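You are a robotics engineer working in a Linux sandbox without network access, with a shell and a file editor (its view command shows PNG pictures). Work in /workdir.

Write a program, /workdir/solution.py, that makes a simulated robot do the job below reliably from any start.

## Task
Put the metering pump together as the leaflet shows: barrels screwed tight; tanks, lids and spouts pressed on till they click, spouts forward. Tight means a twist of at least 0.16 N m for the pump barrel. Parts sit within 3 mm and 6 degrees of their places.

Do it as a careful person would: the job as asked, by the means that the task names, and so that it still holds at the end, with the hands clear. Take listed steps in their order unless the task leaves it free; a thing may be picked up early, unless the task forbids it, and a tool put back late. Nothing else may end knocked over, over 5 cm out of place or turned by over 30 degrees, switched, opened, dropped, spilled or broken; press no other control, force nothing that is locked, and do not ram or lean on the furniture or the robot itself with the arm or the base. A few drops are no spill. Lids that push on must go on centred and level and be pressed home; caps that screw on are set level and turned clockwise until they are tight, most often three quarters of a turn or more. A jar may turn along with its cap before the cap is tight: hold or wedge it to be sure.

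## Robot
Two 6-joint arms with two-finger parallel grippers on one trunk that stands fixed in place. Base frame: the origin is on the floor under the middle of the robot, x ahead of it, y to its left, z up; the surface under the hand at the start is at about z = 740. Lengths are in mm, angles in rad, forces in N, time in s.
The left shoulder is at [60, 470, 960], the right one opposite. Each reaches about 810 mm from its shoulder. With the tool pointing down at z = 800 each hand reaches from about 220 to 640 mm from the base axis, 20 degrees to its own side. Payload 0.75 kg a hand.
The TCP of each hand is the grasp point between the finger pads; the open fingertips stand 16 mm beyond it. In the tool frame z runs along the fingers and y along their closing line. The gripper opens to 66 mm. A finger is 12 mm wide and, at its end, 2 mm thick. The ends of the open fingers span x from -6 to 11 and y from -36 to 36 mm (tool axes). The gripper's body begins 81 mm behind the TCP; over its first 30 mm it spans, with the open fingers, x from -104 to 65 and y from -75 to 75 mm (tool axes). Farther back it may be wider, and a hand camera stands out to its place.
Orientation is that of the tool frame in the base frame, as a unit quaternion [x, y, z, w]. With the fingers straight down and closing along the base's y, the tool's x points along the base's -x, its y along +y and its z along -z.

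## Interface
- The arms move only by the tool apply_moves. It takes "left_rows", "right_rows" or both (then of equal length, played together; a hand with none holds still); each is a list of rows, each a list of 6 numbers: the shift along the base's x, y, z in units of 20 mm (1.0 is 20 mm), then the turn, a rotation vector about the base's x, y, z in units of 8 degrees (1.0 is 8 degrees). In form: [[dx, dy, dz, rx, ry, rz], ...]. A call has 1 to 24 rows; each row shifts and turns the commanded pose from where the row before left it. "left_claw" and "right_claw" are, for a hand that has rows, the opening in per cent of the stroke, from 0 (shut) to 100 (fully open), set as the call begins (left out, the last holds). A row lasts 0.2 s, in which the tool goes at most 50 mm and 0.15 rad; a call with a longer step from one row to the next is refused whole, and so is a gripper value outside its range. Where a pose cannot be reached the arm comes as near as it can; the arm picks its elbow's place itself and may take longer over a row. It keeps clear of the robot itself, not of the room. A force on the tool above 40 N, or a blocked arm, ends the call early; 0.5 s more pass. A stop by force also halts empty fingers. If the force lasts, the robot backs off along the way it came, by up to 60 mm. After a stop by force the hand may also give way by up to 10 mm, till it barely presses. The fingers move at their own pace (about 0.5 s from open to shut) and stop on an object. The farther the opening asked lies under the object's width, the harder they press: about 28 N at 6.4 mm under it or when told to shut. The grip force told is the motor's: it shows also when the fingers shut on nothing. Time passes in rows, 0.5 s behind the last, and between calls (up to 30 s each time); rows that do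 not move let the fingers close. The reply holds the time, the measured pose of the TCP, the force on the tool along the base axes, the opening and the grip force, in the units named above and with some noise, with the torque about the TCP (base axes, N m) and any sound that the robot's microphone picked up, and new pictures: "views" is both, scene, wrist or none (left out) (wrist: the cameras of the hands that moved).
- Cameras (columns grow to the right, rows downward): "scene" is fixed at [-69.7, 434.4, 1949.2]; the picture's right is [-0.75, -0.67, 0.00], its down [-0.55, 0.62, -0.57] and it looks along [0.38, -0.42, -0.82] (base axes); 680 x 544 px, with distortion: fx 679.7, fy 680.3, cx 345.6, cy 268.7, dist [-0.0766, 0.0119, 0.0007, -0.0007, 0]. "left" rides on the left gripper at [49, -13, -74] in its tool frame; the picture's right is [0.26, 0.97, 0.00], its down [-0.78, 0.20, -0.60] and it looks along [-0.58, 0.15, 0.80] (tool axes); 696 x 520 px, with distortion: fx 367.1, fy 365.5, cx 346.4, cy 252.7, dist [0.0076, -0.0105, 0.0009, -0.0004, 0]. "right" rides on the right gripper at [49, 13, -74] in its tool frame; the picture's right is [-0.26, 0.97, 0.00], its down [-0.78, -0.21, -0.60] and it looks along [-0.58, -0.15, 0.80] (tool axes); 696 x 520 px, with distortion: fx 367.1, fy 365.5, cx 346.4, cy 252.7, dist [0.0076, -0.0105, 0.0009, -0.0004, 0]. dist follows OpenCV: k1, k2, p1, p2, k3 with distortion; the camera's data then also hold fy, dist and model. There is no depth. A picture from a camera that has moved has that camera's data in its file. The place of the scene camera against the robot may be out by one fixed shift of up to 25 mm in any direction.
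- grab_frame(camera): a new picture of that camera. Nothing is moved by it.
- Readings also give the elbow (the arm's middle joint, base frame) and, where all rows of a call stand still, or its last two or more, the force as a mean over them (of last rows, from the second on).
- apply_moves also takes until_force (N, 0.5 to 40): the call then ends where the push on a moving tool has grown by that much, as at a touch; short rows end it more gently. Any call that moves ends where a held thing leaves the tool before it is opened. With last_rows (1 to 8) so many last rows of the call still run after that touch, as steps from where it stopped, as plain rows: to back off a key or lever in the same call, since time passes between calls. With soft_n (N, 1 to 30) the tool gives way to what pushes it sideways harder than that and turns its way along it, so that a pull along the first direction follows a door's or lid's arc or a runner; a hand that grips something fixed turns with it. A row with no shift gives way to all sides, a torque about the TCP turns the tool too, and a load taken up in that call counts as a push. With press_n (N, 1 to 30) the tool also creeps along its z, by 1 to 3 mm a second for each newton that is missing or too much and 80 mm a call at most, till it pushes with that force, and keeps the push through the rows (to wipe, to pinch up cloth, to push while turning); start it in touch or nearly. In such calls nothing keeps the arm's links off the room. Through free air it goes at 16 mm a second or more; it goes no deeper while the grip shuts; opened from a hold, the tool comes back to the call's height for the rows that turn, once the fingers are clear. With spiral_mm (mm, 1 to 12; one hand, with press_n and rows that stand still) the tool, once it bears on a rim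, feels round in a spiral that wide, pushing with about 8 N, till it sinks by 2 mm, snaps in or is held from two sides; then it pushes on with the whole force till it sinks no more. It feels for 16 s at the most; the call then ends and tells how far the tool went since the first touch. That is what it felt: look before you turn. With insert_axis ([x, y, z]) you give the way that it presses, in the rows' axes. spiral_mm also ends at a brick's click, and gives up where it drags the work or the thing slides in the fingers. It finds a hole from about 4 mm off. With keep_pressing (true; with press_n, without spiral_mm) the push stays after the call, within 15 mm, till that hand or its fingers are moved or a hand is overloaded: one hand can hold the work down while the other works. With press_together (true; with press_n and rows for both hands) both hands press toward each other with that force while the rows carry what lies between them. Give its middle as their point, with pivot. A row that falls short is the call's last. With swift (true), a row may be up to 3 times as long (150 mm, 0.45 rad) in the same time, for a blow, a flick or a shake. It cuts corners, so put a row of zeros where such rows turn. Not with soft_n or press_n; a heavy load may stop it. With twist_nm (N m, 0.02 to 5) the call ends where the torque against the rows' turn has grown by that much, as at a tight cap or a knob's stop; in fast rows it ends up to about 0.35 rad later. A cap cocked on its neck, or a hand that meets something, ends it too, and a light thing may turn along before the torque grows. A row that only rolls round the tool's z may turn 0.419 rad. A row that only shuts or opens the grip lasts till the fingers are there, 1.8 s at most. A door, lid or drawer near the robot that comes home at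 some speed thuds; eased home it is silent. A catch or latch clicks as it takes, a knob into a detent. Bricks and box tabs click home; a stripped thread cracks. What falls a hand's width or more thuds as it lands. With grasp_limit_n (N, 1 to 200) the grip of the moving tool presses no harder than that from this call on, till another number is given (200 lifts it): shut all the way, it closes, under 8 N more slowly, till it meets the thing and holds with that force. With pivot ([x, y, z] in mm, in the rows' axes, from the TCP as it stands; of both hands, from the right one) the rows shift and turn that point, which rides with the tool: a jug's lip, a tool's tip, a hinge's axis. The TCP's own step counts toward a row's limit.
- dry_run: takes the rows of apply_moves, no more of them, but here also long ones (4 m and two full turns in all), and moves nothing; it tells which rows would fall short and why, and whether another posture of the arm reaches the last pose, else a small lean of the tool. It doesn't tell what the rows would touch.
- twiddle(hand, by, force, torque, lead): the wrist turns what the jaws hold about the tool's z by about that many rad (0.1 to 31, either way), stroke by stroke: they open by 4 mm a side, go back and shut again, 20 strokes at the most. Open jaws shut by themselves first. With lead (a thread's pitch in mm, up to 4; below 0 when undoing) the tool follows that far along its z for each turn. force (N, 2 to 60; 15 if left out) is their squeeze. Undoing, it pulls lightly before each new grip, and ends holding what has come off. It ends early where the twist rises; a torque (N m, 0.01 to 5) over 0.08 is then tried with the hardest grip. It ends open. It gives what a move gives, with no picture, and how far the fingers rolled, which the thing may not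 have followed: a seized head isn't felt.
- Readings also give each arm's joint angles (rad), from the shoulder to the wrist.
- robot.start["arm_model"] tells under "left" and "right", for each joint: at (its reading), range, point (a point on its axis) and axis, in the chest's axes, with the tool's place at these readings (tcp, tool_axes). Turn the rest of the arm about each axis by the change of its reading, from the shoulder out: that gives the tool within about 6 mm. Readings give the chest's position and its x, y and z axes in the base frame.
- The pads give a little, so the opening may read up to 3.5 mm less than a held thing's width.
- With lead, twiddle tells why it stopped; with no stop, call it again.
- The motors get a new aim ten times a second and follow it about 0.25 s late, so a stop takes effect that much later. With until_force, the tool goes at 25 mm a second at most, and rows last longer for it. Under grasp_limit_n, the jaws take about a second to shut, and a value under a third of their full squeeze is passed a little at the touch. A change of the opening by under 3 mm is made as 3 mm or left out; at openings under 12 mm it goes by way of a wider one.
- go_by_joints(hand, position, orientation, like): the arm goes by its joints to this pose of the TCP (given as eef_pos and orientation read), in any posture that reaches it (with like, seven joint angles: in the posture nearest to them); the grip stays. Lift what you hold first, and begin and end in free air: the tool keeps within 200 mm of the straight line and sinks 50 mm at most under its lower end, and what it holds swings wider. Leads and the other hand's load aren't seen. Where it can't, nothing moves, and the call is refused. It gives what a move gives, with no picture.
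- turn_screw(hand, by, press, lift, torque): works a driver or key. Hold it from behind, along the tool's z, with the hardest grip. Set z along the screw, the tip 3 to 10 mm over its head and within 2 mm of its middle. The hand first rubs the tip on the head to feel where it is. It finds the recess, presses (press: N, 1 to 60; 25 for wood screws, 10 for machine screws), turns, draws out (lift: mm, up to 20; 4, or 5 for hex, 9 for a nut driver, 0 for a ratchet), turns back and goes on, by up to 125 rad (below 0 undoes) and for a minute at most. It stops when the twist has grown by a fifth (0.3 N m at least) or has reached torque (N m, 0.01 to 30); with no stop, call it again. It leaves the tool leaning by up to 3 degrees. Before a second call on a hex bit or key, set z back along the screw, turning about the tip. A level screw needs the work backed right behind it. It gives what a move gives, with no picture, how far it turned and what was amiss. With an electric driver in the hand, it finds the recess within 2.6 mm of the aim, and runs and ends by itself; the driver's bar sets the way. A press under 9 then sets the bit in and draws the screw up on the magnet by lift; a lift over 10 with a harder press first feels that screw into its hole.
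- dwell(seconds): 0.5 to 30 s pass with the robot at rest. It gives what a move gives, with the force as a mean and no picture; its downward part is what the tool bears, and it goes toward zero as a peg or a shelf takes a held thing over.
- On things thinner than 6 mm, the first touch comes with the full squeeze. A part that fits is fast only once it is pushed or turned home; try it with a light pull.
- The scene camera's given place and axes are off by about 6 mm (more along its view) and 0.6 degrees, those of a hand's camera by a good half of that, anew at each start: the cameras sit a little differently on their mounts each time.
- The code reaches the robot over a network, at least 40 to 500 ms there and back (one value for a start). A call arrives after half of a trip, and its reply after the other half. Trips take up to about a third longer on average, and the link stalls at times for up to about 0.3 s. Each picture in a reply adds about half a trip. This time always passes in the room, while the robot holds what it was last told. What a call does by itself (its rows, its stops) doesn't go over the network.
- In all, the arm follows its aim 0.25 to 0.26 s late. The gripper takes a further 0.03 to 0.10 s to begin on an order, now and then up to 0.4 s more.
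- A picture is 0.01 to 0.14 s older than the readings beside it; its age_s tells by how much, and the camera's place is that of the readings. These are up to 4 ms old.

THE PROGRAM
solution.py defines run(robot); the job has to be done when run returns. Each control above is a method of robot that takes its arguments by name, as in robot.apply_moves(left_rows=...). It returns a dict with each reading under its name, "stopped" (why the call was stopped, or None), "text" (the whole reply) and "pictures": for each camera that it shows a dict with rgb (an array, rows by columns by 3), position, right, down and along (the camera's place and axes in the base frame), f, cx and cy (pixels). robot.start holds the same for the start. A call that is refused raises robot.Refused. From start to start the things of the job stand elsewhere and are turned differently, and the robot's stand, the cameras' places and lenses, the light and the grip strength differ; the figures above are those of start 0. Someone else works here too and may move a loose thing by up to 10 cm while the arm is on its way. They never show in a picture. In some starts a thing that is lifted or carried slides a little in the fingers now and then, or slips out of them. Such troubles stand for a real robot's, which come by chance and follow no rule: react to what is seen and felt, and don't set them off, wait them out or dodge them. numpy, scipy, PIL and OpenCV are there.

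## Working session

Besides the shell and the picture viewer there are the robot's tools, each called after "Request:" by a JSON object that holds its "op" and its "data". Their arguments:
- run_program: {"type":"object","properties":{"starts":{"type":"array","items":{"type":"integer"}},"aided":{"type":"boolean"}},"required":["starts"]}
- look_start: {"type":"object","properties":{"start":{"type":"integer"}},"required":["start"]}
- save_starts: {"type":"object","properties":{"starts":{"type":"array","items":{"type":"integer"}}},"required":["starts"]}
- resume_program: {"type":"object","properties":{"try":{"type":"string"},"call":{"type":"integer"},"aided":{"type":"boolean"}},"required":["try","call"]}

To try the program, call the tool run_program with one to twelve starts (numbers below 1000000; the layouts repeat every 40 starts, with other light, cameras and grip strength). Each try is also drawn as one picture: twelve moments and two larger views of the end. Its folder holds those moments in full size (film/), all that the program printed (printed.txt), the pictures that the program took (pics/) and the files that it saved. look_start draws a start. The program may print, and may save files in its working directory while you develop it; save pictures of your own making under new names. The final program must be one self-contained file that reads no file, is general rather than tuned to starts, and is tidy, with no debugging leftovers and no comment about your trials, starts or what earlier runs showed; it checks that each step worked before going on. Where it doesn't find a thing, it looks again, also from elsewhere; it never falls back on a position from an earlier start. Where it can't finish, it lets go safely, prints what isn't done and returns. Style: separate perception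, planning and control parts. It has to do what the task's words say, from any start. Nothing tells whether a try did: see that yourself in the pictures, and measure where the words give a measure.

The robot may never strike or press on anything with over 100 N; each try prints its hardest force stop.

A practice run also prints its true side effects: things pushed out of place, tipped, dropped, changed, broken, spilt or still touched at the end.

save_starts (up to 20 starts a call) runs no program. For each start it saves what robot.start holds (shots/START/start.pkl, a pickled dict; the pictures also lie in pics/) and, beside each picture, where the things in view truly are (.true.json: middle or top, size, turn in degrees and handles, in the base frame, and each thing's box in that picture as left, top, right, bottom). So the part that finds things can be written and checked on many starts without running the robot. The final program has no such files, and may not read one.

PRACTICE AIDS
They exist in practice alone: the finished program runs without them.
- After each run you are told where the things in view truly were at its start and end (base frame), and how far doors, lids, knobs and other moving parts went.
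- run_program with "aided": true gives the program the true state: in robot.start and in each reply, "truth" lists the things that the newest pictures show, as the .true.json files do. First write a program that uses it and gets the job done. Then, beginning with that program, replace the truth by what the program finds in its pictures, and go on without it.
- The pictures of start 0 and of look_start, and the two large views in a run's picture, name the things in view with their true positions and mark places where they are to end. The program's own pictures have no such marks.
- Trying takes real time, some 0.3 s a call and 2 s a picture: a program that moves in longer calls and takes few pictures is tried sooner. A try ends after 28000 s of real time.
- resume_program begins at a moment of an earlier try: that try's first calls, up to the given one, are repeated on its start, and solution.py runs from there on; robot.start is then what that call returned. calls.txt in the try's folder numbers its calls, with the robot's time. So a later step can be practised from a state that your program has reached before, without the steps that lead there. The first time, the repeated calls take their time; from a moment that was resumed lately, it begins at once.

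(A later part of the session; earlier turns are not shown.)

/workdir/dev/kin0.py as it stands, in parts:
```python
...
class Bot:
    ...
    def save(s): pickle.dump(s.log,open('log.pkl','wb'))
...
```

Request:
{"op": "run_program", "data": {"starts": [100,101,102,103,104,105,106,107,108,109]}}

```text
start 100: the program ran to its end; ended at 1714 s after 946 calls; force stops 0; side effects: none; picture: runs/031_start100/film.png
truly, at the start (base frame, mm): strainer middle [600.0, -399.0, 767.0], turned -77.0 degrees; piston middle [420.0, -250.0, 795.0], turned 90.0 degrees; strainer middle [527.0, -419.0, 767.0], turned -85.0 degrees; piston middle [420.0, -310.0, 795.0], turned 90.0 degrees; yoke middle [513.0, 235.0, 770.0], turned 102.0 degrees; resin tank middle [624.0, 131.0, 797.0], turned -137.0 degrees; tank lid middle [670.0, 272.0, 759.0], turned -7.0 degrees; pump barrel middle [484.0, -194.0, 779.0], turned 0.0 degrees; spout middle [405.0, 325.0, 785.0], turned -155.0 degrees; hardener tank middle [620.0, -213.0, 797.0], turned -175.0 degrees; tank lid middle [539.0, -259.0, 759.0], turned 80.0 degrees; pump barrel middle [478.0, -413.0, 779.0], turned -115.0 degrees; spout middle [563.0, 346.0, 785.0], turned 135.0 degrees; pump base middle [485.0, -50.0, 770.0], turned -90.0 degrees; green carrying board middle [520.0, -50.0, 751.0], turned -90.0 degrees
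truly, at the end (base frame, mm): piston middle [467.0, -5.0, 836.0], turned 177.0 degrees; piston middle [467.0, -95.0, 836.0], turned 105.0 degrees; yoke middle [468.0, -50.0, 885.0], turned 90.0 degrees; resin tank middle [537.0, -5.0, 828.0], turned -168.0 degrees; tank lid middle [537.0, -5.0, 878.0], turned -67.0 degrees; pump barrel middle [467.0, -5.0, 809.0], turned 75.0 degrees; spout middle [396.0, -71.0, 815.0], turned -89.0 degrees; hardener tank middle [538.0, -95.0, 828.0], turned -161.0 degrees; tank lid middle [538.0, -95.0, 878.0], turned 126.0 degrees; pump barrel middle [468.0, -95.0, 809.0], turned -54.0 degrees; spout middle [396.0, -30.0, 815.0], turned -90.0 degrees
Setback: the blue piston did not go home.
The metering pump is assembled.

start 101: the program ran to its end; ended at 1963 s after 916 calls; force stops 0; side effects: none; picture: runs/031_start101/film.png
truly, at the start (base frame, mm): strainer middle [472.0, -193.0, 767.0], turned -121.0 degrees; piston middle [420.0, -200.0, 795.0], turned 90.0 degrees; strainer middle [449.0, -283.0, 767.0], turned 54.0 degrees; piston middle [420.0, -260.0, 795.0], turned 90.0 degrees; yoke middle [485.0, 316.0, 770.0], turned 96.0 degrees; resin tank middle [625.0, 197.0, 797.0], turned 2.0 degrees; tank lid middle [603.0, 279.0, 759.0], turned -95.0 degrees; pump barrel middle [479.0, 175.0, 779.0], turned 168.0 degrees; spout middle [570.0, 397.0, 785.0], turned 145.0 degrees; hardener tank middle [617.0, -151.0, 797.0], turned 76.0 degrees; tank lid middle [640.0, -310.0, 759.0], turned -33.0 degrees; pump barrel middle [484.0, -370.0, 779.0], turned -54.0 degrees; spout middle [685.0, 356.0, 785.0], turned 61.0 degrees; pump base middle [485.0, 0.0, 770.0], turned -90.0 degrees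; green carrying board middle [520.0, 0.0, 751.0], turned -90.0 degrees
truly, at the end (base frame, mm): piston middle [467.0, 45.0, 836.0], turned 149.0 degrees; piston middle [467.0, -45.0, 836.0], turned 104.0 degrees; yoke middle [467.0, 0.0, 885.0], turned 90.0 degrees; resin tank middle [537.0, 45.0, 827.0], turned -15.0 degrees; tank lid middle [537.0, 45.0, 878.0], turned -154.0 degrees; pump barrel middle [467.0, 45.0, 809.0], turned 169.0 degrees; spout middle [396.0, -20.0, 815.0], turned -91.0 degrees; hardener tank middle [537.0, -45.0, 828.0], turned 93.0 degrees; tank lid middle [537.0, -45.0, 878.0], turned 28.0 degrees; pump barrel middle [467.0, -45.0, 809.0], turned 5.0 degrees; spout middle [396.0, 21.0, 815.0], turned -90.0 degrees
The metering pump is assembled.

start 102: the program ran to its end; ended at 1651 s after 890 calls; force stops 0; side effects: none; picture: runs/031_start102/film.png
truly, at the start (base frame, mm): strainer middle [511.0, -198.0, 767.0], turned 121.0 degrees; piston middle [470.0, -250.0, 795.0], turned 90.0 degrees; strainer middle [538.0, -241.0, 767.0], turned -63.0 degrees; piston middle [470.0, -310.0, 795.0], turned 90.0 degrees; yoke middle [658.0, 248.0, 770.0], turned 30.0 degrees; resin tank middle [696.0, 154.0, 797.0], turned -20.0 degrees; tank lid middle [465.0, 191.0, 759.0], turned 0.0 degrees; pump barrel middle [591.0, 138.0, 779.0], turned -60.0 degrees; spout middle [539.0, 337.0, 785.0], turned -127.0 degrees; hardener tank middle [614.0, -226.0, 797.0], turned 159.0 degrees; tank lid middle [720.0, -304.0, 759.0], turned -90.0 degrees; pump barrel middle [596.0, -310.0, 779.0], turned -59.0 degrees; spout middle [547.0, 242.0, 785.0], turned 164.0 degrees; pump base middle [535.0, -50.0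, 770.0], turned -90.0 degrees; green carrying board middle [570.0, -50.0, 751.0], turned -90.0 degrees
truly, at the end (base frame, mm): piston middle [517.0, -5.0, 836.0], turned 168.0 degrees; piston middle [517.0, -95.0, 836.0], turned 121.0 degrees; yoke middle [517.0, -51.0, 885.0], turned 90.0 degrees; resin tank middle [587.0, -5.0, 828.0], turned -35.0 degrees; tank lid middle [587.0, -5.0, 878.0], turned -91.0 degrees; pump barrel middle [517.0, -5.0, 809.0], turned -82.0 degrees; spout middle [446.0, -70.0, 815.0], turned -92.0 degrees; hardener tank middle [587.0, -95.0, 828.0], turned -172.0 degrees; tank lid middle [587.0, -95.0, 878.0], turned -75.0 degrees; pump barrel middle [517.0, -95.0, 809.0], turned -14.0 degrees; spout middle [446.0, -30.0, 815.0], turned -90.0 degrees
Setback: the blue barrel is no longer where it was.
Setback: the yoke has slid in the fingers.
The metering pump is assembled.

start 103: the program ran to its end; ended at 1998 s after 992 calls; force stops 0; side effects: none; picture: runs/031_start103/film.png
truly, at the start (base frame, mm): strainer middle [705.0, -204.0, 757.0], turned -145.0 degrees; piston middle [420.0, -150.0, 795.0], turned 90.0 degrees; strainer middle [519.0, -344.0, 767.0], turned -152.0 degrees; piston middle [420.0, -210.0, 795.0], turned 90.0 degrees; yoke middle [500.0, 368.0, 770.0], turned -96.0 degrees; resin tank middle [577.0, 243.0, 797.0], turned -89.0 degrees; tank lid middle [667.0, 400.0, 759.0], turned -17.0 degrees; pump barrel middle [444.0, 264.0, 779.0], turned 12.0 degrees; spout middle [643.0, 301.0, 785.0], turned 77.0 degrees; hardener tank middle [675.0, -302.0, 797.0], turned 109.0 degrees; tank lid middle [648.0, -129.0, 759.0], turned 139.0 degrees; pump barrel middle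 [518.0, -114.0, 779.0], turned 50.0 degrees; spout middle [580.0, 443.0, 785.0], turned -148.0 degrees; pump base middle [485.0, 50.0, 770.0], turned -90.0 degrees; green carrying board middle [520.0, 50.0, 751.0], turned -90.0 degrees
truly, at the end (base frame, mm): piston middle [467.0, 95.0, 836.0], turned -167.0 degrees; piston middle [467.0, 4.0, 836.0], turned 134.0 degrees; yoke middle [467.0, 49.0, 885.0], turned -90.0 degrees; resin tank middle [537.0, 95.0, 828.0], turned -100.0 degrees; tank lid middle [537.0, 95.0, 878.0], turned -1.0 degrees; pump barrel middle [467.0, 94.0, 809.0], turned 20.0 degrees; spout middle [396.0, 69.0, 815.0], turned -89.0 degrees; hardener tank middle [537.0, 5.0, 828.0], turned 152.0 degrees; tank lid middle [537.0, 5.0, 878.0], turned 169.0 degrees; pump barrel middle [467.0, 4.0, 809.0], turned 65.0 degrees; spout middle [396.0, 29.0, 815.0], turned -90.0 degrees
Setback: the spout has slid in the fingers.
Setback: the spout does not point forward.
Setback: the spout has slid in the fingers.
The metering pump is assembled.

start 104: the program ran to its end; ended at 1705 s after 906 calls; force stops 0; side effects: none; picture: runs/031_start104/film.png
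truly, at the start (base frame, mm): strainer middle [408.0, -206.0, 767.0], turned 75.0 degrees; piston middle [320.0, -50.0, 795.0], turned 90.0 degrees; strainer middle [529.0, -128.0, 767.0], turned 7.0 degrees; piston middle [320.0, -110.0, 795.0], turned 90.0 degrees; yoke middle [531.0, 541.0, 770.0], turned 21.0 degrees; resin tank middle [306.0, 325.0, 797.0], turned -97.0 degrees; tank lid middle [571.0, 375.0, 759.0], turned 70.0 degrees; pump barrel middle [381.0, 331.0, 779.0], turned -10.0 degrees; spout middle [479.0, 378.0, 785.0], turned -74.0 degrees; hardener tank middle [552.0, -7.0, 797.0], turned -120.0 degrees; tank lid middle [468.0, -224.0, 759.0], turned -59.0 degrees; pump barrel middle [422.0, -82.0, 779.0], turned 126.0 degrees; spout middle [426.0, 454.0, 785.0], turned 79.0 degrees; pump base middle [385.0, 150.0, 770.0], turned -90.0 degrees; green carrying board middle [420.0, 150.0, 751.0], turned -90.0 degrees; pump leaflet middle [754.0, 235.0, 873.0], turned -96.0 degrees
truly, at the end (base frame, mm): piston middle [367.0, 195.0, 836.0], turned 105.0 degrees; piston middle [367.0, 104.0, 836.0], turned 105.0 degrees; yoke middle [368.0, 150.0, 885.0], turned -90.0 degrees; resin tank middle [437.0, 195.0, 828.0], turned -97.0 degrees; tank lid middle [437.0, 195.0, 878.0], turned 40.0 degrees; pump barrel middle [367.0, 195.0, 810.0], turned 122.0 degrees; spout middle [296.0, 129.0, 815.0], turned -90.0 degrees; hardener tank middle [437.0, 105.0, 828.0], turned -121.0 degrees; tank lid middle [437.0, 105.0, 878.0], turned -134.0 degrees; pump barrel middle [367.0, 105.0, 809.0], turned -1.0 degrees; spout middle [296.0, 170.0, 815.0], turned -90.0 degrees
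Setback: the red barrel is no longer where it was.
The metering pump is assembled.

start 105: the program ran to its end; ended at 2066 s after 962 calls; force stops 0; side effects: none; picture: runs/031_start105/film.png
truly, at the start (base frame, mm): strainer middle [633.0, -384.0, 767.0], turned 85.0 degrees; piston middle [370.0, -300.0, 795.0], turned 90.0 degrees; strainer middle [399.0, -477.0, 767.0], turned -152.0 degrees; piston middle [370.0, -360.0, 795.0], turned 90.0 degrees; yoke middle [450.0, 190.0, 770.0], turned -170.0 degrees; resin tank middle [616.0, 77.0, 797.0], turned 168.0 degrees; tank lid middle [548.0, 281.0, 759.0], turned 32.0 degrees; pump barrel middle [383.0, 110.0, 779.0], turned 166.0 degrees; spout middle [387.0, 273.0, 785.0], turned -96.0 degrees; hardener tank middle [593.0, -315.0, 797.0], turned -36.0 degrees; tank lid middle [589.0, -238.0, 759.0], turned -57.0 degrees; pump barrel middle [448.0, -336.0, 779.0], turned 123.0 degrees; spout middle [488.0, 113.0, 785.0], turned 22.0 degrees; pump base middle [435.0, -100.0, 770.0], turned -90.0 degrees; green carrying board middle [470.0, -100.0, 751.0], turned -90.0 degrees
truly, at the end (base frame, mm): piston middle [417.0, -55.0, 836.0], turned 107.0 degrees; piston middle [417.0, -145.0, 836.0], turned 121.0 degrees; yoke middle [418.0, -100.0, 885.0], turned -90.0 degrees; resin tank middle [487.0, -55.0, 828.0], turned 152.0 degrees; tank lid middle [487.0, -55.0, 878.0], turned 77.0 degrees; pump barrel middle [417.0, -55.0, 809.0], turned -134.0 degrees; spout middle [346.0, -79.0, 815.0], turned -91.0 degrees; hardener tank middle [487.0, -145.0, 828.0], turned -20.0 degrees; tank lid middle [487.0, -145.0, 878.0], turned -43.0 degrees; pump barrel middle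 [417.0, -145.0, 809.0], turned 167.0 degrees; spout middle [346.0, -122.0, 815.0], turned -87.0 degrees; teal t-shirt middle [707.0, 568.0, 786.0], its own corners (two of the hem, then the upper outer ends) [[712.0, 596.0, 786.0], [614.0, 558.0, 741.0], [690.0, 594.0, 741.0], [780.0, 449.0, 741.0]], the middle of its top edge [695.0, 539.0, 747.0], 12% lying open
Setback: the yoke has slid in the fingers.
The metering pump is assembled.

start 106: the program ran to its end; ended at 1692 s after 915 calls; force stops 0; side effects: none; picture: runs/031_start106/film.png
truly, at the start (base frame, mm): strainer middle [490.0, -145.0, 767.0], turned 25.0 degrees; piston middle [370.0, -100.0, 795.0], turned 90.0 degrees; strainer middle [475.0, -287.0, 767.0], turned -123.0 degrees; piston middle [370.0, -160.0, 795.0], turned 90.0 degrees; yoke middle [513.0, 400.0, 770.0], turned 175.0 degrees; resin tank middle [507.0, 283.0, 797.0], turned 111.0 degrees; tank lid middle [619.0, 435.0, 759.0], turned -82.0 degrees; pump barrel middle [690.0, 287.0, 757.0], turned 89.0 degrees; spout middle [502.0, 501.0, 785.0], turned -112.0 degrees; hardener tank middle [426.0, -275.0, 797.0], turned -177.0 degrees; tank lid middle [512.0, -230.0, 759.0], turned -152.0 degrees; pump barrel middle [518.0, -53.0, 779.0], turned 120.0 degrees; spout middle [390.0, 416.0, 785.0], turned 48.0 degrees; pump base middle [435.0, 100.0, 770.0], turned -90.0 degrees; green carrying board middle [470.0, 100.0, 751.0], turned -90.0 degrees
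truly, at the end (base frame, mm): piston middle [417.0, 145.0, 836.0], turned 101.0 degrees; piston middle [417.0, 55.0, 836.0], turned 45.0 degrees; yoke middle [417.0, 99.0, 885.0], turned 90.0 degrees; resin tank middle [487.0, 145.0, 828.0], turned 96.0 degrees; tank lid middle [487.0, 145.0, 878.0], turned -112.0 degrees; pump barrel middle [417.0, 145.0, 809.0], turned 37.0 degrees; spout middle [346.0, 120.0, 815.0], turned -90.0 degrees; hardener tank middle [487.0, 55.0, 828.0], turned 123.0 degrees; tank lid middle [487.0, 55.0, 878.0], turned 148.0 degrees; pump barrel middle [417.0, 55.0, 809.0], turned 150.0 degrees; spout middle [346.0, 80.0, 815.0], turned -90.0 degrees
The metering pump is assembled.

start 107: the program ran to its end; ended at 1980 s after 1047 calls; force stops 0; side effects: none; picture: runs/031_start107/film.png
truly, at the start (base frame, mm): strainer middle [558.0, -270.0, 767.0], turned -58.0 degrees; piston middle [370.0, -100.0, 795.0], turned 90.0 degrees; strainer middle [342.0, -52.0, 767.0], turned 104.0 degrees; piston middle [370.0, -160.0, 795.0], turned 90.0 degrees; yoke middle [538.0, 478.0, 770.0], turned 179.0 degrees; resin tank middle [627.0, 276.0, 797.0], turned 8.0 degrees; tank lid middle [490.0, 399.0, 759.0], turned -161.0 degrees; pump barrel middle [525.0, 283.0, 779.0], turned 158.0 degrees; spout middle [432.0, 480.0, 785.0], turned -134.0 degrees; hardener tank middle [619.0, -213.0, 797.0], turned -92.0 degrees; tank lid middle [595.0, -70.0, 759.0], turned 68.0 degrees; pump barrel middle [493.0, -122.0, 779.0], turned -22.0 degrees; spout middle [357.0, 394.0, 785.0], turned -30.0 degrees; pump base middle [435.0, 100.0, 770.0], turned -90.0 degrees; green carrying board middle [470.0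, 100.0, 751.0], turned -90.0 degrees
truly, at the end (base frame, mm): piston middle [417.0, 145.0, 836.0], turned 134.0 degrees; piston middle [417.0, 55.0, 836.0], turned 149.0 degrees; yoke middle [417.0, 100.0, 885.0], turned 89.0 degrees; resin tank middle [487.0, 145.0, 828.0], turned -7.0 degrees; tank lid middle [487.0, 145.0, 878.0], turned 127.0 degrees; pump barrel middle [417.0, 145.0, 809.0], turned 164.0 degrees; spout middle [346.0, 79.0, 815.0], turned -90.0 degrees; hardener tank middle [487.0, 55.0, 828.0], turned -48.0 degrees; tank lid middle [487.0, 55.0, 878.0], turned 98.0 degrees; pump barrel middle [417.0, 55.0, 809.0], turned 27.0 degrees; spout middle [346.0, 120.0, 815.0], turned -89.0 degrees
Setback: the blue lid is no longer where it was.
The metering pump is assembled.

start 108: the program ran to its end; ended at 1945 s after 876 calls; force stops 0; side effects: none; picture: runs/031_start108/film.png
truly, at the start (base frame, mm): strainer middle [427.0, -176.0, 767.0], turned -113.0 degrees; piston middle [370.0, -100.0, 795.0], turned 90.0 degrees; strainer middle [461.0, -176.0, 767.0], turned 164.0 degrees; piston middle [370.0, -160.0, 795.0], turned 90.0 degrees; yoke middle [463.0, 456.0, 770.0], turned -113.0 degrees; resin tank middle [528.0, 302.0, 797.0], turned -150.0 degrees; tank lid middle [582.0, 438.0, 759.0], turned -97.0 degrees; pump barrel middle [627.0, 283.0, 779.0], turned 39.0 degrees; spout middle [364.0, 470.0, 785.0], turned -90.0 degrees; hardener tank middle [433.0, -276.0, 797.0], turned -172.0 degrees; tank lid middle [594.0, -37.0, 759.0], turned -109.0 degrees; pump barrel middle [531.0, -229.0, 779.0], turned 105.0 degrees; spout middle [402.0, 356.0, 785.0], turned 129.0 degrees; pump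 base middle [435.0, 100.0, 770.0], turned -90.0 degrees; green carrying board middle [470.0, 100.0, 751.0], turned -90.0 degrees
truly, at the end (base frame, mm): piston middle [417.0, 145.0, 836.0], turned 103.0 degrees; piston middle [417.0, 55.0, 836.0], turned 60.0 degrees; yoke middle [416.0, 99.0, 885.0], turned -90.0 degrees; resin tank middle [487.0, 145.0, 828.0], turned -165.0 degrees; tank lid middle [487.0, 145.0, 878.0], turned -127.0 degrees; pump barrel middle [417.0, 145.0, 809.0], turned 84.0 degrees; spout middle [346.0, 120.0, 815.0], turned -88.0 degrees; hardener tank middle [487.0, 55.0, 828.0], turned 128.0 degrees; tank lid middle [487.0, 55.0, 878.0], turned -124.0 degrees; pump barrel middle [417.0, 55.0, 809.0], turned -165.0 degrees; spout middle [346.0, 80.0, 815.0], turned -90.0 degrees
The metering pump is assembled.

start 109: the program ran to its end; ended at 2042 s after 982 calls; force stops 0; side effects: none; picture: runs/031_start109/film.png
truly, at the start (base frame, mm): strainer middle [607.0, -211.0, 767.0], turned 175.0 degrees; piston middle [420.0, -250.0, 795.0], turned 90.0 degrees; strainer middle [548.0, -206.0, 767.0], turned 83.0 degrees; piston middle [420.0, -310.0, 795.0], turned 90.0 degrees; yoke middle [520.0, 280.0, 770.0], turned -90.0 degrees; resin tank middle [632.0, 164.0, 797.0], turned 83.0 degrees; tank lid middle [610.0, 260.0, 759.0], turned 90.0 degrees; pump barrel middle [471.0, 127.0, 779.0], turned 143.0 degrees; spout middle [474.0, 262.0, 785.0], turned 174.0 degrees; hardener tank middle [489.0, -207.0, 797.0], turned 176.0 degrees; tank lid middle [527.0, -408.0, 759.0], turned 112.0 degrees; pump barrel middle [673.0, -280.0, 779.0], turned 107.0 degrees; spout middle [641.0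, 356.0, 785.0], turned 166.0 degrees; pump base middle [485.0, -50.0, 770.0], turned -90.0 degrees; green carrying board middle [520.0, -50.0, 751.0], turned -90.0 degrees
truly, at the end (base frame, mm): piston middle [467.0, -6.0, 836.0], turned 149.0 degrees; piston middle [468.0, -95.0, 836.0], turned 105.0 degrees; yoke middle [467.0, -51.0, 885.0], turned 90.0 degrees; resin tank middle [537.0, -5.0, 828.0], turned 54.0 degrees; tank lid middle [537.0, -5.0, 878.0], turned 30.0 degrees; pump barrel middle [467.0, -5.0, 809.0], turned 143.0 degrees; spout middle [396.0, -71.0, 815.0], turned -90.0 degrees; hardener tank middle [537.0, -95.0, 828.0], turned -154.0 degrees; tank lid middle [537.0, -95.0, 878.0], turned 151.0 degrees; pump barrel middle [467.0, -95.0, 809.0], turned 152.0 degrees; spout middle [396.0, -30.0, 815.0], turned -90.0 degrees
Setback: the red lid is no longer where it was.
The metering pump is assembled.
```

```bash
cd /workdir; ls runs/031_start104 runs/031_start104/film; head -5 runs/031_start104/calls.txt | cut -c1-400; wc runs/031_start104/calls.txt
```

```text
runs/031_start104:
calls.txt
film
film.png
pics
printed.txt
solution.py

runs/031_start104/film:
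00_0s.png
01_47s.png
02_83s.png
03_151s.png
04_268s.png
05_422s.png
06_586s.png
07_850s.png
08_992s.png
09_1224s.png
10_1434s.png
11_1705s.png
1 3.5 s apply_moves
2 8.9 s apply_moves
3 10.8 s apply_moves
4 10.9 s grab_frame
5 16.3 s apply_moves
  906  3624 22010 runs/031_start104/calls.txt
```

View /workdir/runs/031_start104/film.png

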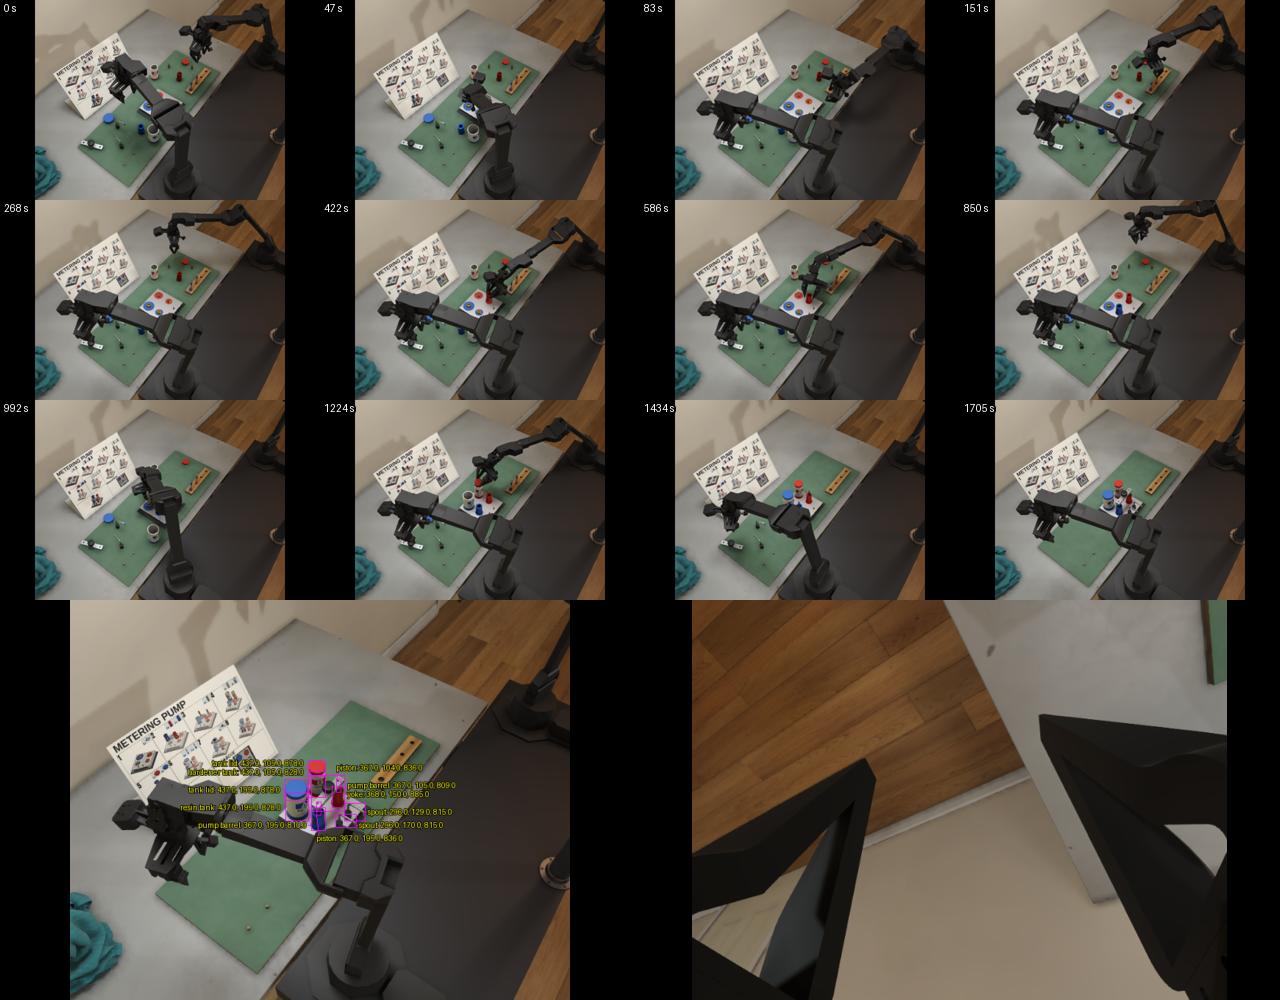

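```bash
cd /workdir; ls runs/031_start104/pics | grep -v json | tr '\n' ' ' | cut -c1-2500; echo; ls runs/031_start104/pics | head -5; cat runs/031_start104/pics/$(ls runs/031_start104/pics | grep json | sed -n 30p) | head -c 900; awk '$2>560 && $2<860' runs/031_start104/calls.txt | awk '{printf "%s:%s ",$1,$2}'
```

```text
000_left.png 000_right.png 000_scene.png 005_scene.png 008_left.png 010_left.png 013_left.png 017_left.png 021_left.png 024_left.png 026_left.png 029_left.png 032_left.png 034_left.png 037_left.png 039_left.png 045_right.png 048_right.png 051_right.png 053_right.png 056_right.png 059_right.png 061_right.png 064_right.png 067_right.png 069_right.png 072_right.png 074_right.png 077_right.png 079_right.png 082_right.png 084_right.png 088_left.png 090_left.png 093_left.png 095_left.png 098_left.png 100_left.png 102_left.png 105_left.png 110_right.png 112_right.png 115_right.png 117_right.png 119_right.png 122_right.png 124_right.png 126_right.png 129_right.png 131_right.png 133_right.png 135_right.png 140_left.png 143_left.png 149_right.png 151_right.png 154_right.png 156_right.png 158_right.png 165_right.png 170_right.png 173_right.png 177_right.png 180_right.png 337_right.png 344_left.png 347_left.png 354_left.png 356_left.png 358_left.png 361_left.png 441_left.png 449_right.png 452_right.png 457_right.png 459_right.png 461_right.png 464_right.png 486_right.png 490_right.png 493_right.png 498_right.png 500_right.png 503_right.png 520_left.png 523_left.png 529_left.png 531_left.png 533_left.png 537_left.png 559_left.png 564_right.png 567_right.png 573_right.png 575_right.png 577_right.png 580_right.png 614_left.png 616_left.png 622_left.png 624_left.png 626_left.png 629_left.png 656_right.png 659_right.png 664_right.png 666_right.png 669_right.png 672_right.png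 697_left.png 699_left.png 705_left.png 707_left.png 709_left.png 712_left.png 730_left.png 733_left.png 739_left.png 741_left.png 743_left.png 746_left.png 773_left.png 776_left.png 779_left.png 787_left.png 789_left.png 792_left.png 795_left.png 821_left.png 825_left.png 828_left.png 834_left.png 836_left.png 839_left.png 842_left.png 862_left.png 865_left.png 869_left.png 875_left.png 877_left.png 880_left.png 883_left.png 907_left.png 910_left.png 912_left.png 915_left.png 917_left.png 920_left.png 926_left.png 928_left.png 931_left.png 934_left.png 950_left.png 953_left.png 955_left.png 957_left.png 960_left.png 965_right.png 

000_left.json
000_left.png
000_right.json
000_right.png
000_scene.json
{"position": [223.3, -168.4, 950.6], "right": [-0.6662, 0.7323, 0.1409], "down": [0.4531, 0.2475, 0.8564], "along": [0.5924, 0.6343, -0.4967], "f": 367.1, "cx": 346.4, "cy": 252.7, "fy": 365.5, "dist": [0.0076, -0.0105, 0.0009, -0.0004, 0], "model": "radial", "age_s": 0.041}229:560.5 230:561.9 231:563.2 232:564.4 233:565.6 234:570.6 235:571.9 236:573.1 237:574.1 238:575.7 239:577.2 240:578.5 241:579.7 242:580.7 243:585.7 244:587.1 245:588.3 246:589.2 247:591.0 248:592.3 249:593.7 250:594.9 251:596.1 252:598.5 253:599.6 254:600.6 255:602.0 256:603.2 257:604.4 258:605.5 259:607.9 260:609.1 261:610.1 262:611.5 263:612.8 264:614.0 265:615.2 266:617.6 267:618.8 268:619.8 269:621.1 270:622.3 271:623.5 272:624.7 273:627.1 274:628.2 275:629.2 276:630.6 277:631.8 278:633.0 279:634.1 280:636.5 281:637.7 282:638.7 283:640.1 284:641.3 285:642.4 286:643.6 287:646.0 288:647.2 289:648.2 290:649.5 291:650.7 292:652.0 293:653.2 294:654.0 295:655.0 296:657.6 297:663.4 298:667.0 299:671.2 300:672.4 301:673.1 302:674.6 303:677.6 304:678.4 305:679.5 306:681.3 307:682.5 308:684.1 309:685.1 310:685.9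 311:688.2 312:689.0 313:694.4 314:695.2 315:697.2 316:698.6 317:699.4 318:701.1 319:702.9 320:704.7 321:706.5 322:708.2 323:710.0 324:711.8 325:713.8 326:715.6 327:716.4 328:717.1 329:717.9 330:718.7 331:719.5 332:721.2 333:722.6 334:724.0 335:725.5 336:726.7 337:732.4 338:737.3 339:738.7 340:739.9 341:740.9 342:742.2 343:743.6 344:745.0 345:746.4 346:748.0 347:749.6 348:751.0 349:752.1 350:753.1 351:758.7 352:763.5 353:764.8 354:766.0 355:767.0 356:768.4 357:769.8 358:771.3 359:772.7 360:774.1 361:775.5 362:776.9 363:778.0 364:779.2 365:784.6 366:789.6 367:791.1 368:792.2 369:793.2 370:794.6 371:796.0 372:797.4 373:798.7 374:800.1 375:801.6 376:803.0 377:804.4 378:805.5 379:810.9 380:815.7 381:817.1 382:818.3 383:819.2 384:820.6 385:822.0 386:823.4 387:824.8 388:827.2 389:830.6 390:831.7 391:832.7 392:834.1 393:835.3 394:836.1 395:837.1 396:839.5 397:845.0 398:850.0 399:851.4 400:852.6 401:853.4 402:854.7 403:857.9 404:858.7 
```

```bash
cd /workdir; cat > /tmp/bar.py <<'E'
import glob,re,sys
for f in sorted(glob.glob('/workdir/runs/02[5-9]*/log.txt')+glob.glob('/workdir/runs/030*/log.txt')):
    L=open(f).read().split('\n'); cur=[]; name=None
    for l in L:
        if '=====' in l:
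            if cur and name and 'barrel' in name: print(f.split('/')[-2][:12].ljust(12),name[:4],' '.join(cur[-11:]))
            cur=[]; name=l.split('=====')[1].strip()
        m=re.search(r'turn (-?\d+) torque (\S+)',l)
        if m: cur.append(f'{m[1]}:{m[2]}')
        if 'regrip' in l: cur.append('|')
        m=re.search(r'TRUTH pump barrel \[.*, (\d+)\] foot (\S+) tilt \d+ yaw (\S+)',l)
        if m and cur: cur.append(f'<{m[1]}>')
        m=re.search(r'refit (red|blue) barrel .*\[(.*)\]',l)
        if m and cur: cur.append(f'(dz {m[2].split()[2]})')
E
python /tmp/bar.py | cut -c1-150 | tail -75
```

```text
027_start0   blue 975:0.05 1005:0.00 1025:0.01 | 1055:0.06 1085:0.39 | 1105:0.17 <59> (dz 0.57) (dz 0.78)
027_start0   red  955:0.02 985:0.03 1015:0.05 1035:0.02 | 1065:0.14 | 1085:0.28 <59> (dz 0.95) (dz 1.02)
027_start10  blue | 985:0.04 1015:-0.05 1045:0.01 1075:0.08 1095:0.54 | 1115:0.23 <59> (dz 0.44) (dz 0.87)
027_start10  red  | 1005:0.16 | 1035:-0.03 1062:-0.00 | 1082:0.06 1102:0.16 <59> (dz 0.1) (dz 0.56)
027_start13  red  985:-0.01 1015:0.11 1025:-0.00 | 1055:0.05 1085:0.16 | 1105:0.20 <59> (dz 0.05) (dz 0.82)
027_start13  blue 985:0.02 1015:0.05 1035:0.10 | 1065:0.09 1085:0.42 | 1105:0.35 <59> (dz 0.9) (dz 1.41)
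027_start15  blue 1030:0.06 | 1060:0.01 1080:0.03 1100:0.13 1120:0.53 | 1140:0.38 <59> (dz 0.9) (dz 1.39)
027_start15  red  955:0.05 985:0.09 1015:0.09 1035:0.03 | 1065:0.13 | 1085:0.30 <59> (dz 0.95) (dz 1.46)
027_start17  blue 925:0.05 955:0.09 985:0.02 1015:0.03 1035:0.02 | 1065:0.12 1085:0.27 | 1105:0.61 <59>
027_start2   red  1085:0.30 | 1105:0.09 1125:0.13 1142:-0.03 | 1162:0.08 1182:0.24 <59> (dz 1.06) (dz 1.18)
027_start2   blue 985:0.08 1015:0.05 1035:0.07 | 1065:0.06 1085:0.19 | 1105:0.42 <59> (dz 0.45) (dz 0.96)
027_start20  blue 980:-0.07 1005:0.03 | 1035:0.07 1065:0.02 1085:0.50 | 1105:0.38 <59> (dz 0.29) (dz 0.37)
027_start20  red  955:0.08 985:0.05 1015:0.08 1035:0.03 | 1065:0.14 | 1085:0.34 <59> (dz 0.69) (dz 0.84)
027_start8   blue 1030:-0.01 1035:-0.01 | 1065:-0.02 1085:0.03 1100:0.13 | 1120:0.22 <59> (dz 0.65) (dz 1.02)
027_start8   red  | 960:0.05 975:-0.05 | 1005:0.04 1020:-0.08 | 1050:0.14 <59> (dz 0.19) (dz 0.23)
029_start14  blue 945:-0.06 | 975:0.12 995:0.11 | 1025:0.19 | 1055:0.05 1075:0.27 <59> (dz 0.34)
029_start14  red  925:-0.04 955:-0.15 985:-0.09 1015:-0.09 | 1045:0.03 1075:0.19 | 1095:0.18 <59> (dz 0.45)
029_start17  blue 925:0.05 955:0.06 985:0.03 1015:0.02 1035:0.05 | 1065:0.17 | 1085:0.40 <59> (dz 0.65)
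029_start17  red  955:0.02 985:0.06 1015:0.00 1035:0.07 | 1065:0.10 1085:0.27 | 1105:0.36 <59> (dz 1.05)
029_start18  blue 940:-0.04 970:-0.12 | 1000:-0.02 1030:-0.01 1060:0.13 | 1080:0.01 1100:0.39 <59> (dz 0.66)
029_start18  red  955:0.09 985:0.07 1015:0.00 1035:0.01 | 1065:0.10 1085:0.37 | 1105:0.24 <59> (dz 0.9)
029_start24  red  1000:0.06 1030:0.07 1050:-0.11 | 1080:0.02 1100:0.23 | 1120:0.07 1140:0.36 <59> (dz 1.11)
029_start24  blue 925:0.07 955:0.08 985:-0.01 1015:0.00 1035:0.03 | 1065:0.19 | 1085:0.44 <59> (dz 0.71)
029_start33  blue 1037:0.03 1064:-0.04 | 1084:-0.10 1104:0.02 1121:0.01 | 1141:0.05 1161:0.29 <59> (dz 0.78)
029_start33  red  935:0.03 965:0.06 990:0.04 | 1020:0.04 1050:0.07 1080:0.45 | 1100:0.16 <59> (dz 1.05)
029_start38  blue 975:-0.03 1005:-0.01 1025:0.03 | 1055:0.06 1085:0.33 | 1105:-0.02 1125:0.22 <59> (dz 0.89)
029_start38  red  965:0.06 995:0.05 1020:0.07 | 1050:0.09 1080:0.05 1100:0.21 | 1120:0.32 <59> (dz -0.12)
029_start5   red  1010:0.06 1025:0.04 | 1055:-0.12 1085:0.10 1105:0.09 1125:0.21 | 1145:0.36 <59> (dz 0.76)
029_start5   blue 925:0.02 955:0.05 985:0.02 1015:0.06 1035:-0.00 | 1065:0.18 | 1085:0.30 <59> (dz 0.45)
029_start6   blue | 1000:-0.01 1030:-0.08 1060:0.07 1070:0.09 | 1090:0.18 | 1110:0.32 <59> (dz 0.57)
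029_start6   red  955:0.02 985:0.07 1015:0.07 1035:0.07 | 1065:0.02 1085:0.21 | 1105:0.35 <59> (dz 0.73)
030_start41  blue | 975:0.05 995:0.03 | 1025:0.07 1045:0.13 | 1075:0.07 1095:0.23 <59> (dz -0.39)
030_start41  red  955:-0.00 985:0.01 1015:-0.03 1035:0.05 | 1065:0.11 1085:0.18 | 1105:0.50 <59> (dz 0.91)
030_start42  red  910:0.02 940:0.04 965:0.05 | 995:-0.01 1025:0.03 1055:0.27 | 1085:0.22 <59> (dz 0.77)
030_start42  blue 955:0.08 985:0.07 1015:0.06 1035:0.09 | 1065:-0.01 1085:0.24 | 1105:0.45 <59> (dz 0.77)
030_start43  red  822:0.16 (dz 0.41) | 752:0.36 782:0.34 | 812:0.13 839:0.05 | 869:0.20 (dz 0.42)
030_start43  blue 985:0.05 1015:0.04 1035:0.08 | 1065:0.04 1085:0.08 1105:0.17 | 1125:0.34 <59> (dz 0.71)
030_start44  red  | 915:0.12 945:0.05 975:-0.06 1005:-0.06 1035:0.10 1065:0.20 | 1085:0.26 <59> (dz 0.47)
030_start44  blue | 225:-0.03 | 230:-0.07 | 235:0.02 | 240:0.04 | 245:0.06 |
030_start44  blue 755:0.02 785:0.00 805:0.06 | 835:0.02 865:0.24 | 895:0.04 922:0.23 <59> (dz -0.23)
030_start47  red  930:0.00 960:0.02 990:-0.01 | 1020:0.05 1050:0.01 1080:0.30 | 1100:0.26 <59> (dz 0.73)
030_start47  blue 980:0.06 1010:0.08 | 1040:0.01 1070:0.09 | 1090:0.14 | 1110:0.20 <59> (dz 0.2)
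030_start48  blue | 1000:0.02 1030:-0.03 1035:0.01 | 1065:0.02 1085:0.23 | 1105:0.27 <59> (dz 0.06)
030_start48  red  750:-0.02 765:0.03 | 795:0.09 810:0.02 | 840:0.15 | 870:0.14 <60> (dz 0.23)
030_start49  blue 970:-0.06 980:0.00 | 1010:0.03 1040:-0.07 1070:0.10 1080:0.18 | 1100:0.27 <59> (dz 0.66)
030_start49  red  925:-0.05 955:-0.08 980:-0.07 | 1010:-0.03 1040:-0.05 1070:0.15 | 1090:0.28 <59> (dz 1.06)
030_start55  blue 995:0.05 1025:0.03 1030:0.04 | 1060:-0.04 1080:0.08 1100:0.15 | 1120:0.45 <59> (dz 0.81)
030_start55  red  955:0.08 985:0.08 1015:0.08 1035:0.08 | 1065:0.09 1085:0.29 | 1105:0.36 <59> (dz 1.27)
```

```bash
cd /workdir; python - <<'E'
from PIL import Image
ims=[Image.open(f'runs/031_start104/pics/{n}.png') for n in ('337_right','441_left','358_left','361_left')]
W=Image.new('RGB',(1392,1040))
for k,i in enumerate(ims): W.paste(i,(k%2*696,k//2*520))
W.save('/tmp/m.png')
E
sed -n '/===== red barrel/,/===== strainer/p' runs/030_start48/log.txt | grep -v settle | cut -c1-150 | tail -75
```

```text
[338]     turn 75 torque 0.05 [-0.79 -0.28  0.27] [16.5 10.8 -5.6] 28.1 
[339]     turn 90 torque -0.14 [-0.88 -0.15  0.16] [14.8  9.1 -7.2] 28.1 
[342]     regrip [-1.18 -0.19 -1.72  0.16 -0.02  0.13]
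[345]     turn 120 torque 0.06 [-0.62 -0.63  2.55] [11.2  5.6 -1.8] 27.1 
[346]     turn 135 torque -0.02 [-0.78 -0.21  2.29] [10.6  5.7 -3. ] 27.1 
[348]     regrip [ 1.37  0.38  1.14  0.06 -0.14  0.05]
[351]     turn 165 torque 0.04 [-0.35  0.47  5.36] [13.9  8.5 -2.9] 27.8 
[352]     turn 180 torque -0.09 [-0.55  0.42  5.07] [14.7  9.6 -5.7] 27.8 
[354]     regrip [-0.2  -0.26  0.83  0.1  -0.19 -0.28]
[357]     turn 210 torque 0.13 [-0.48 -0.71  4.9 ] [12.1  5.2 -2.2] 27.4 
[358]     turn 225 torque -0.03 [-0.43 -0.3   4.61] [ 8.7  4.9 -1.4] 27.4 
[360]     regrip [-0.23  0.16 -0.28 -0.11  0.05  0.07]
[363]     turn 255 torque 0.04 [-0.47  0.14  3.55] [13.6  7.8 -3.9] 27.8 
[364]     turn 270 torque -0.00 [-0.29  0.26  3.49] [13.1  8.3 -4. ] 27.8 
[366]     regrip [ 0.62 -0.95 -0.44  0.2   0.08 -0.19]
[369]     turn 300 torque -0.05 [-0.71 -1.06  3.17] [11.1  4.2 -2.5] 27.4 
[370]     turn 315 torque -0.05 [-0.82 -0.86  3.08] [ 7.7  3.7 -3. ] 27.4 
[372]     regrip [-0.41  0.22  0.31 -0.31 -0.06 -0.02]
[375]     turn 345 torque 0.07 [-0.31  0.15  3.22] [11.6  5.9 -1.8] 28.1 
[376]     turn 360 torque -0.01 [-0.35  0.41  3.3 ] [11.4  6.8 -2.8] 28.1 
[378]     regrip [-0.13  0.63 -0.46  0.33  0.08 -0.02]
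[381]     turn 390 torque 0.13 [-0.17  0.34  2.77] [15.3  8.2 -3.4] 27.1 
[382]     turn 405 torque -0.07 [0.02 0.47 2.86] [12.5  6.7 -5.6] 27.1 
[384]     regrip [ 0.2  -0.96 -0.73  0.03  0.08 -0.08]
[387]     turn 435 torque 0.10 [-0.82 -1.15  2.24] [13.4  5.9 -4.2] 28.1 
[388]     turn 450 torque -0.01 [-0.93 -0.98  2.12] [ 8.6  4.5 -4.5] 28.1 
[390]     regrip [-0.2   1.14  0.95 -0.   -0.02 -0.17]
[393]     turn 480 torque 0.03 [0.04 0.96 3.82] [13.3  6.9 -3.6] 27.1 
[394]     turn 495 torque -0.05 [0.25 0.55 3.7 ] [13.  10.1 -6.3] 27.1 
[396]     regrip [ 0.01 -0.89 -1.17 -0.13  0.03 -0.05]
[399]     turn 525 torque 0.06 [-0.22 -0.92  1.57] [12.6  5.7 -4.2] 28.1 
[400]     turn 540 torque -0.03 [-0.68 -0.83  1.3 ] [ 9.8  6.3 -6.1] 28.1 
[402]     regrip [ 0.19 -0.32  0.2  -0.07 -0.04  0.06]
[405]     turn 570 torque 0.03 [-0.07 -0.21  3.08] [11.1  5.5 -3.2] 27.1 
[406]     turn 585 torque -0.01 [-0.37 -0.17  2.58] [ 8.5  3.2 -1.6] 27.1 
[408]     regrip [-0.2   0.07  0.01 -0.   -0.04  0.24]
[411]     turn 615 torque 0.08 [-0.2  -0.07  2.42] [10.8  4.8 -2.8] 28.1 
[412]     turn 630 torque -0.07 [-0.05  0.09  2.31] [ 9.6  5.4 -4.3] 28.1 
[414]     regrip [ 0.52 -0.84  0.13  0.07 -0.13  0.05]
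[417]     turn 660 torque -0.03 [-0.45 -0.83  1.72] [11.5  4.2 -2.1] 27.4 
[418]     turn 675 torque 0.01 [-0.5  -0.77  1.49] [ 7.   1.2 -1.5] 27.4 
[420]     regrip [ 0.51  0.36 -0.21  0.15 -0.09 -0.26]
[423]     turn 705 torque 0.10 [-0.12  0.48  1.7 ] [13.5  7.5 -3.4] 28.1 
[424]     turn 720 torque -0.04 [0.04 0.54 1.53] [12.6  8.1 -5. ] 28.1 
[426]     regrip [-0.27  1.25 -0.19  0.13  0.15  0.03]
[429]     turn 750 torque -0.02 [0.05 1.   1.75] [17.  10.3 -5.3] 27.1 
[430]     turn 765 torque 0.03 [0.16 0.81 1.51] [14.6  9.1 -5.6] 27.1 
[432]     regrip [-0.1  -1.19  0.1   0.1   0.04 -0.02]
[435]     turn 795 torque 0.09 [-0.24 -1.28  1.38] [ 9.7  3.5 -1.7] 28.1 
[436]     turn 810 torque 0.02 [-0.65 -0.72  1.25] [ 9.   4.2 -1.8] 28.1 
[438]     regrip [ 0.67 -0.53  0.67  0.22  0.03 -0.07]
[441]     turn 840 torque 0.15 [-0.36 -0.8   2.09] [14.2  5.9 -3.3] 27.4 
[443]     regrip [-0.49  0.31 -0.07 -0.24 -0.21 -0.  ]
[446]     turn 870 torque 0.14 [-0.24  0.1   1.05] [12.2  5.7 -3.4] 27.1 
[448]       TRUTH pump barrel [-17, -45, 60] foot 31.0 tilt 0 yaw -119
[448]    refit red barrel 0.69 0.7 110 True [-0.11 -0.31  0.23  0.08  0.01  0.  ]
[450] ===== resin tank None 0.0 [('left', 10, 56, [-41, 203, 0]), ('left', 10, 56, [-85, 256, 0])]
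      t=1008 real=1205 cpu=79
[455]    refit resin tank 0.77 0.92 218 True [ 0.62 -0.62 -0.14 -0.13 -0.31  0.  ]
[455]    refit blue lid 0.89 0.89 65 True [ 0.01 -0.52 -0.07 -0.06  0.02 -0.  ]
[455]    refit spout 0.51 0.65 113 True [ 0.08 -0.26 -0.08 -0.08 -0.12 -0.37]
[457]    refit resin tank 0.65 0.91 197 True [ 0.24 -0.33 -0.34 -0.09 -0.24  0.01]
[460]    reached [-2.21  0.4  -2.2  -0.11  0.12  0.01]
[464]    shut 55.0 56 32.8 [-1.1   1.57 -1.38  0.01  0.3   0.09]
[465]    standing 0.78 203 [-0.72  0.16  0.24 -0.03  0.29 -0.  ]
[467]       TRUTH resin tank [-42, 205, 72] foot 24.0 tilt 1 yaw -144
[467]    held 0.78 203 [ 0.   -0.01 -0.01 -0.   -0.   -0.  ] | moved 0.78 203 [ 0.   -0.01 -0.01 -0.    0.    0.01]
[467]   -->  None [-85. 256.   0.] 0.0
[469]       TRUTH resin tank [-88, 256, 79] foot 31.0 tilt 0 yaw -144
[469]    held 0.76 200 [ 0.01 -0.01 -0.03 -0.   -0.    0.  ] | moved 0.76 200 [ 0.01 -0.01 -0.04 -0.   -0.    0.  ]
[472]     lower 2.4 [1.18 3.05 2.47] [1.4 0.1 3.1] 
[473]     lower 0.4 [1.37 2.78 0.72] [1.1 0.  2.5] 
[474]     lower -1.6 [ 1.38  3.21 -0.25] [1.  0.3 6.1] 
[475]     lower -3.6 [ 2.57  2.5  -0.42] [ 2.9 -0.3 13. ] 
[478] ===== strainer 1 6.2 [('right', 10, 12, [71, -352, 0]), ('right', 10, 12, [-117, 0, 0]), ('left', 55, 12, [-117, 0, 0]), ('left', 55, 12, [52, 4
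```

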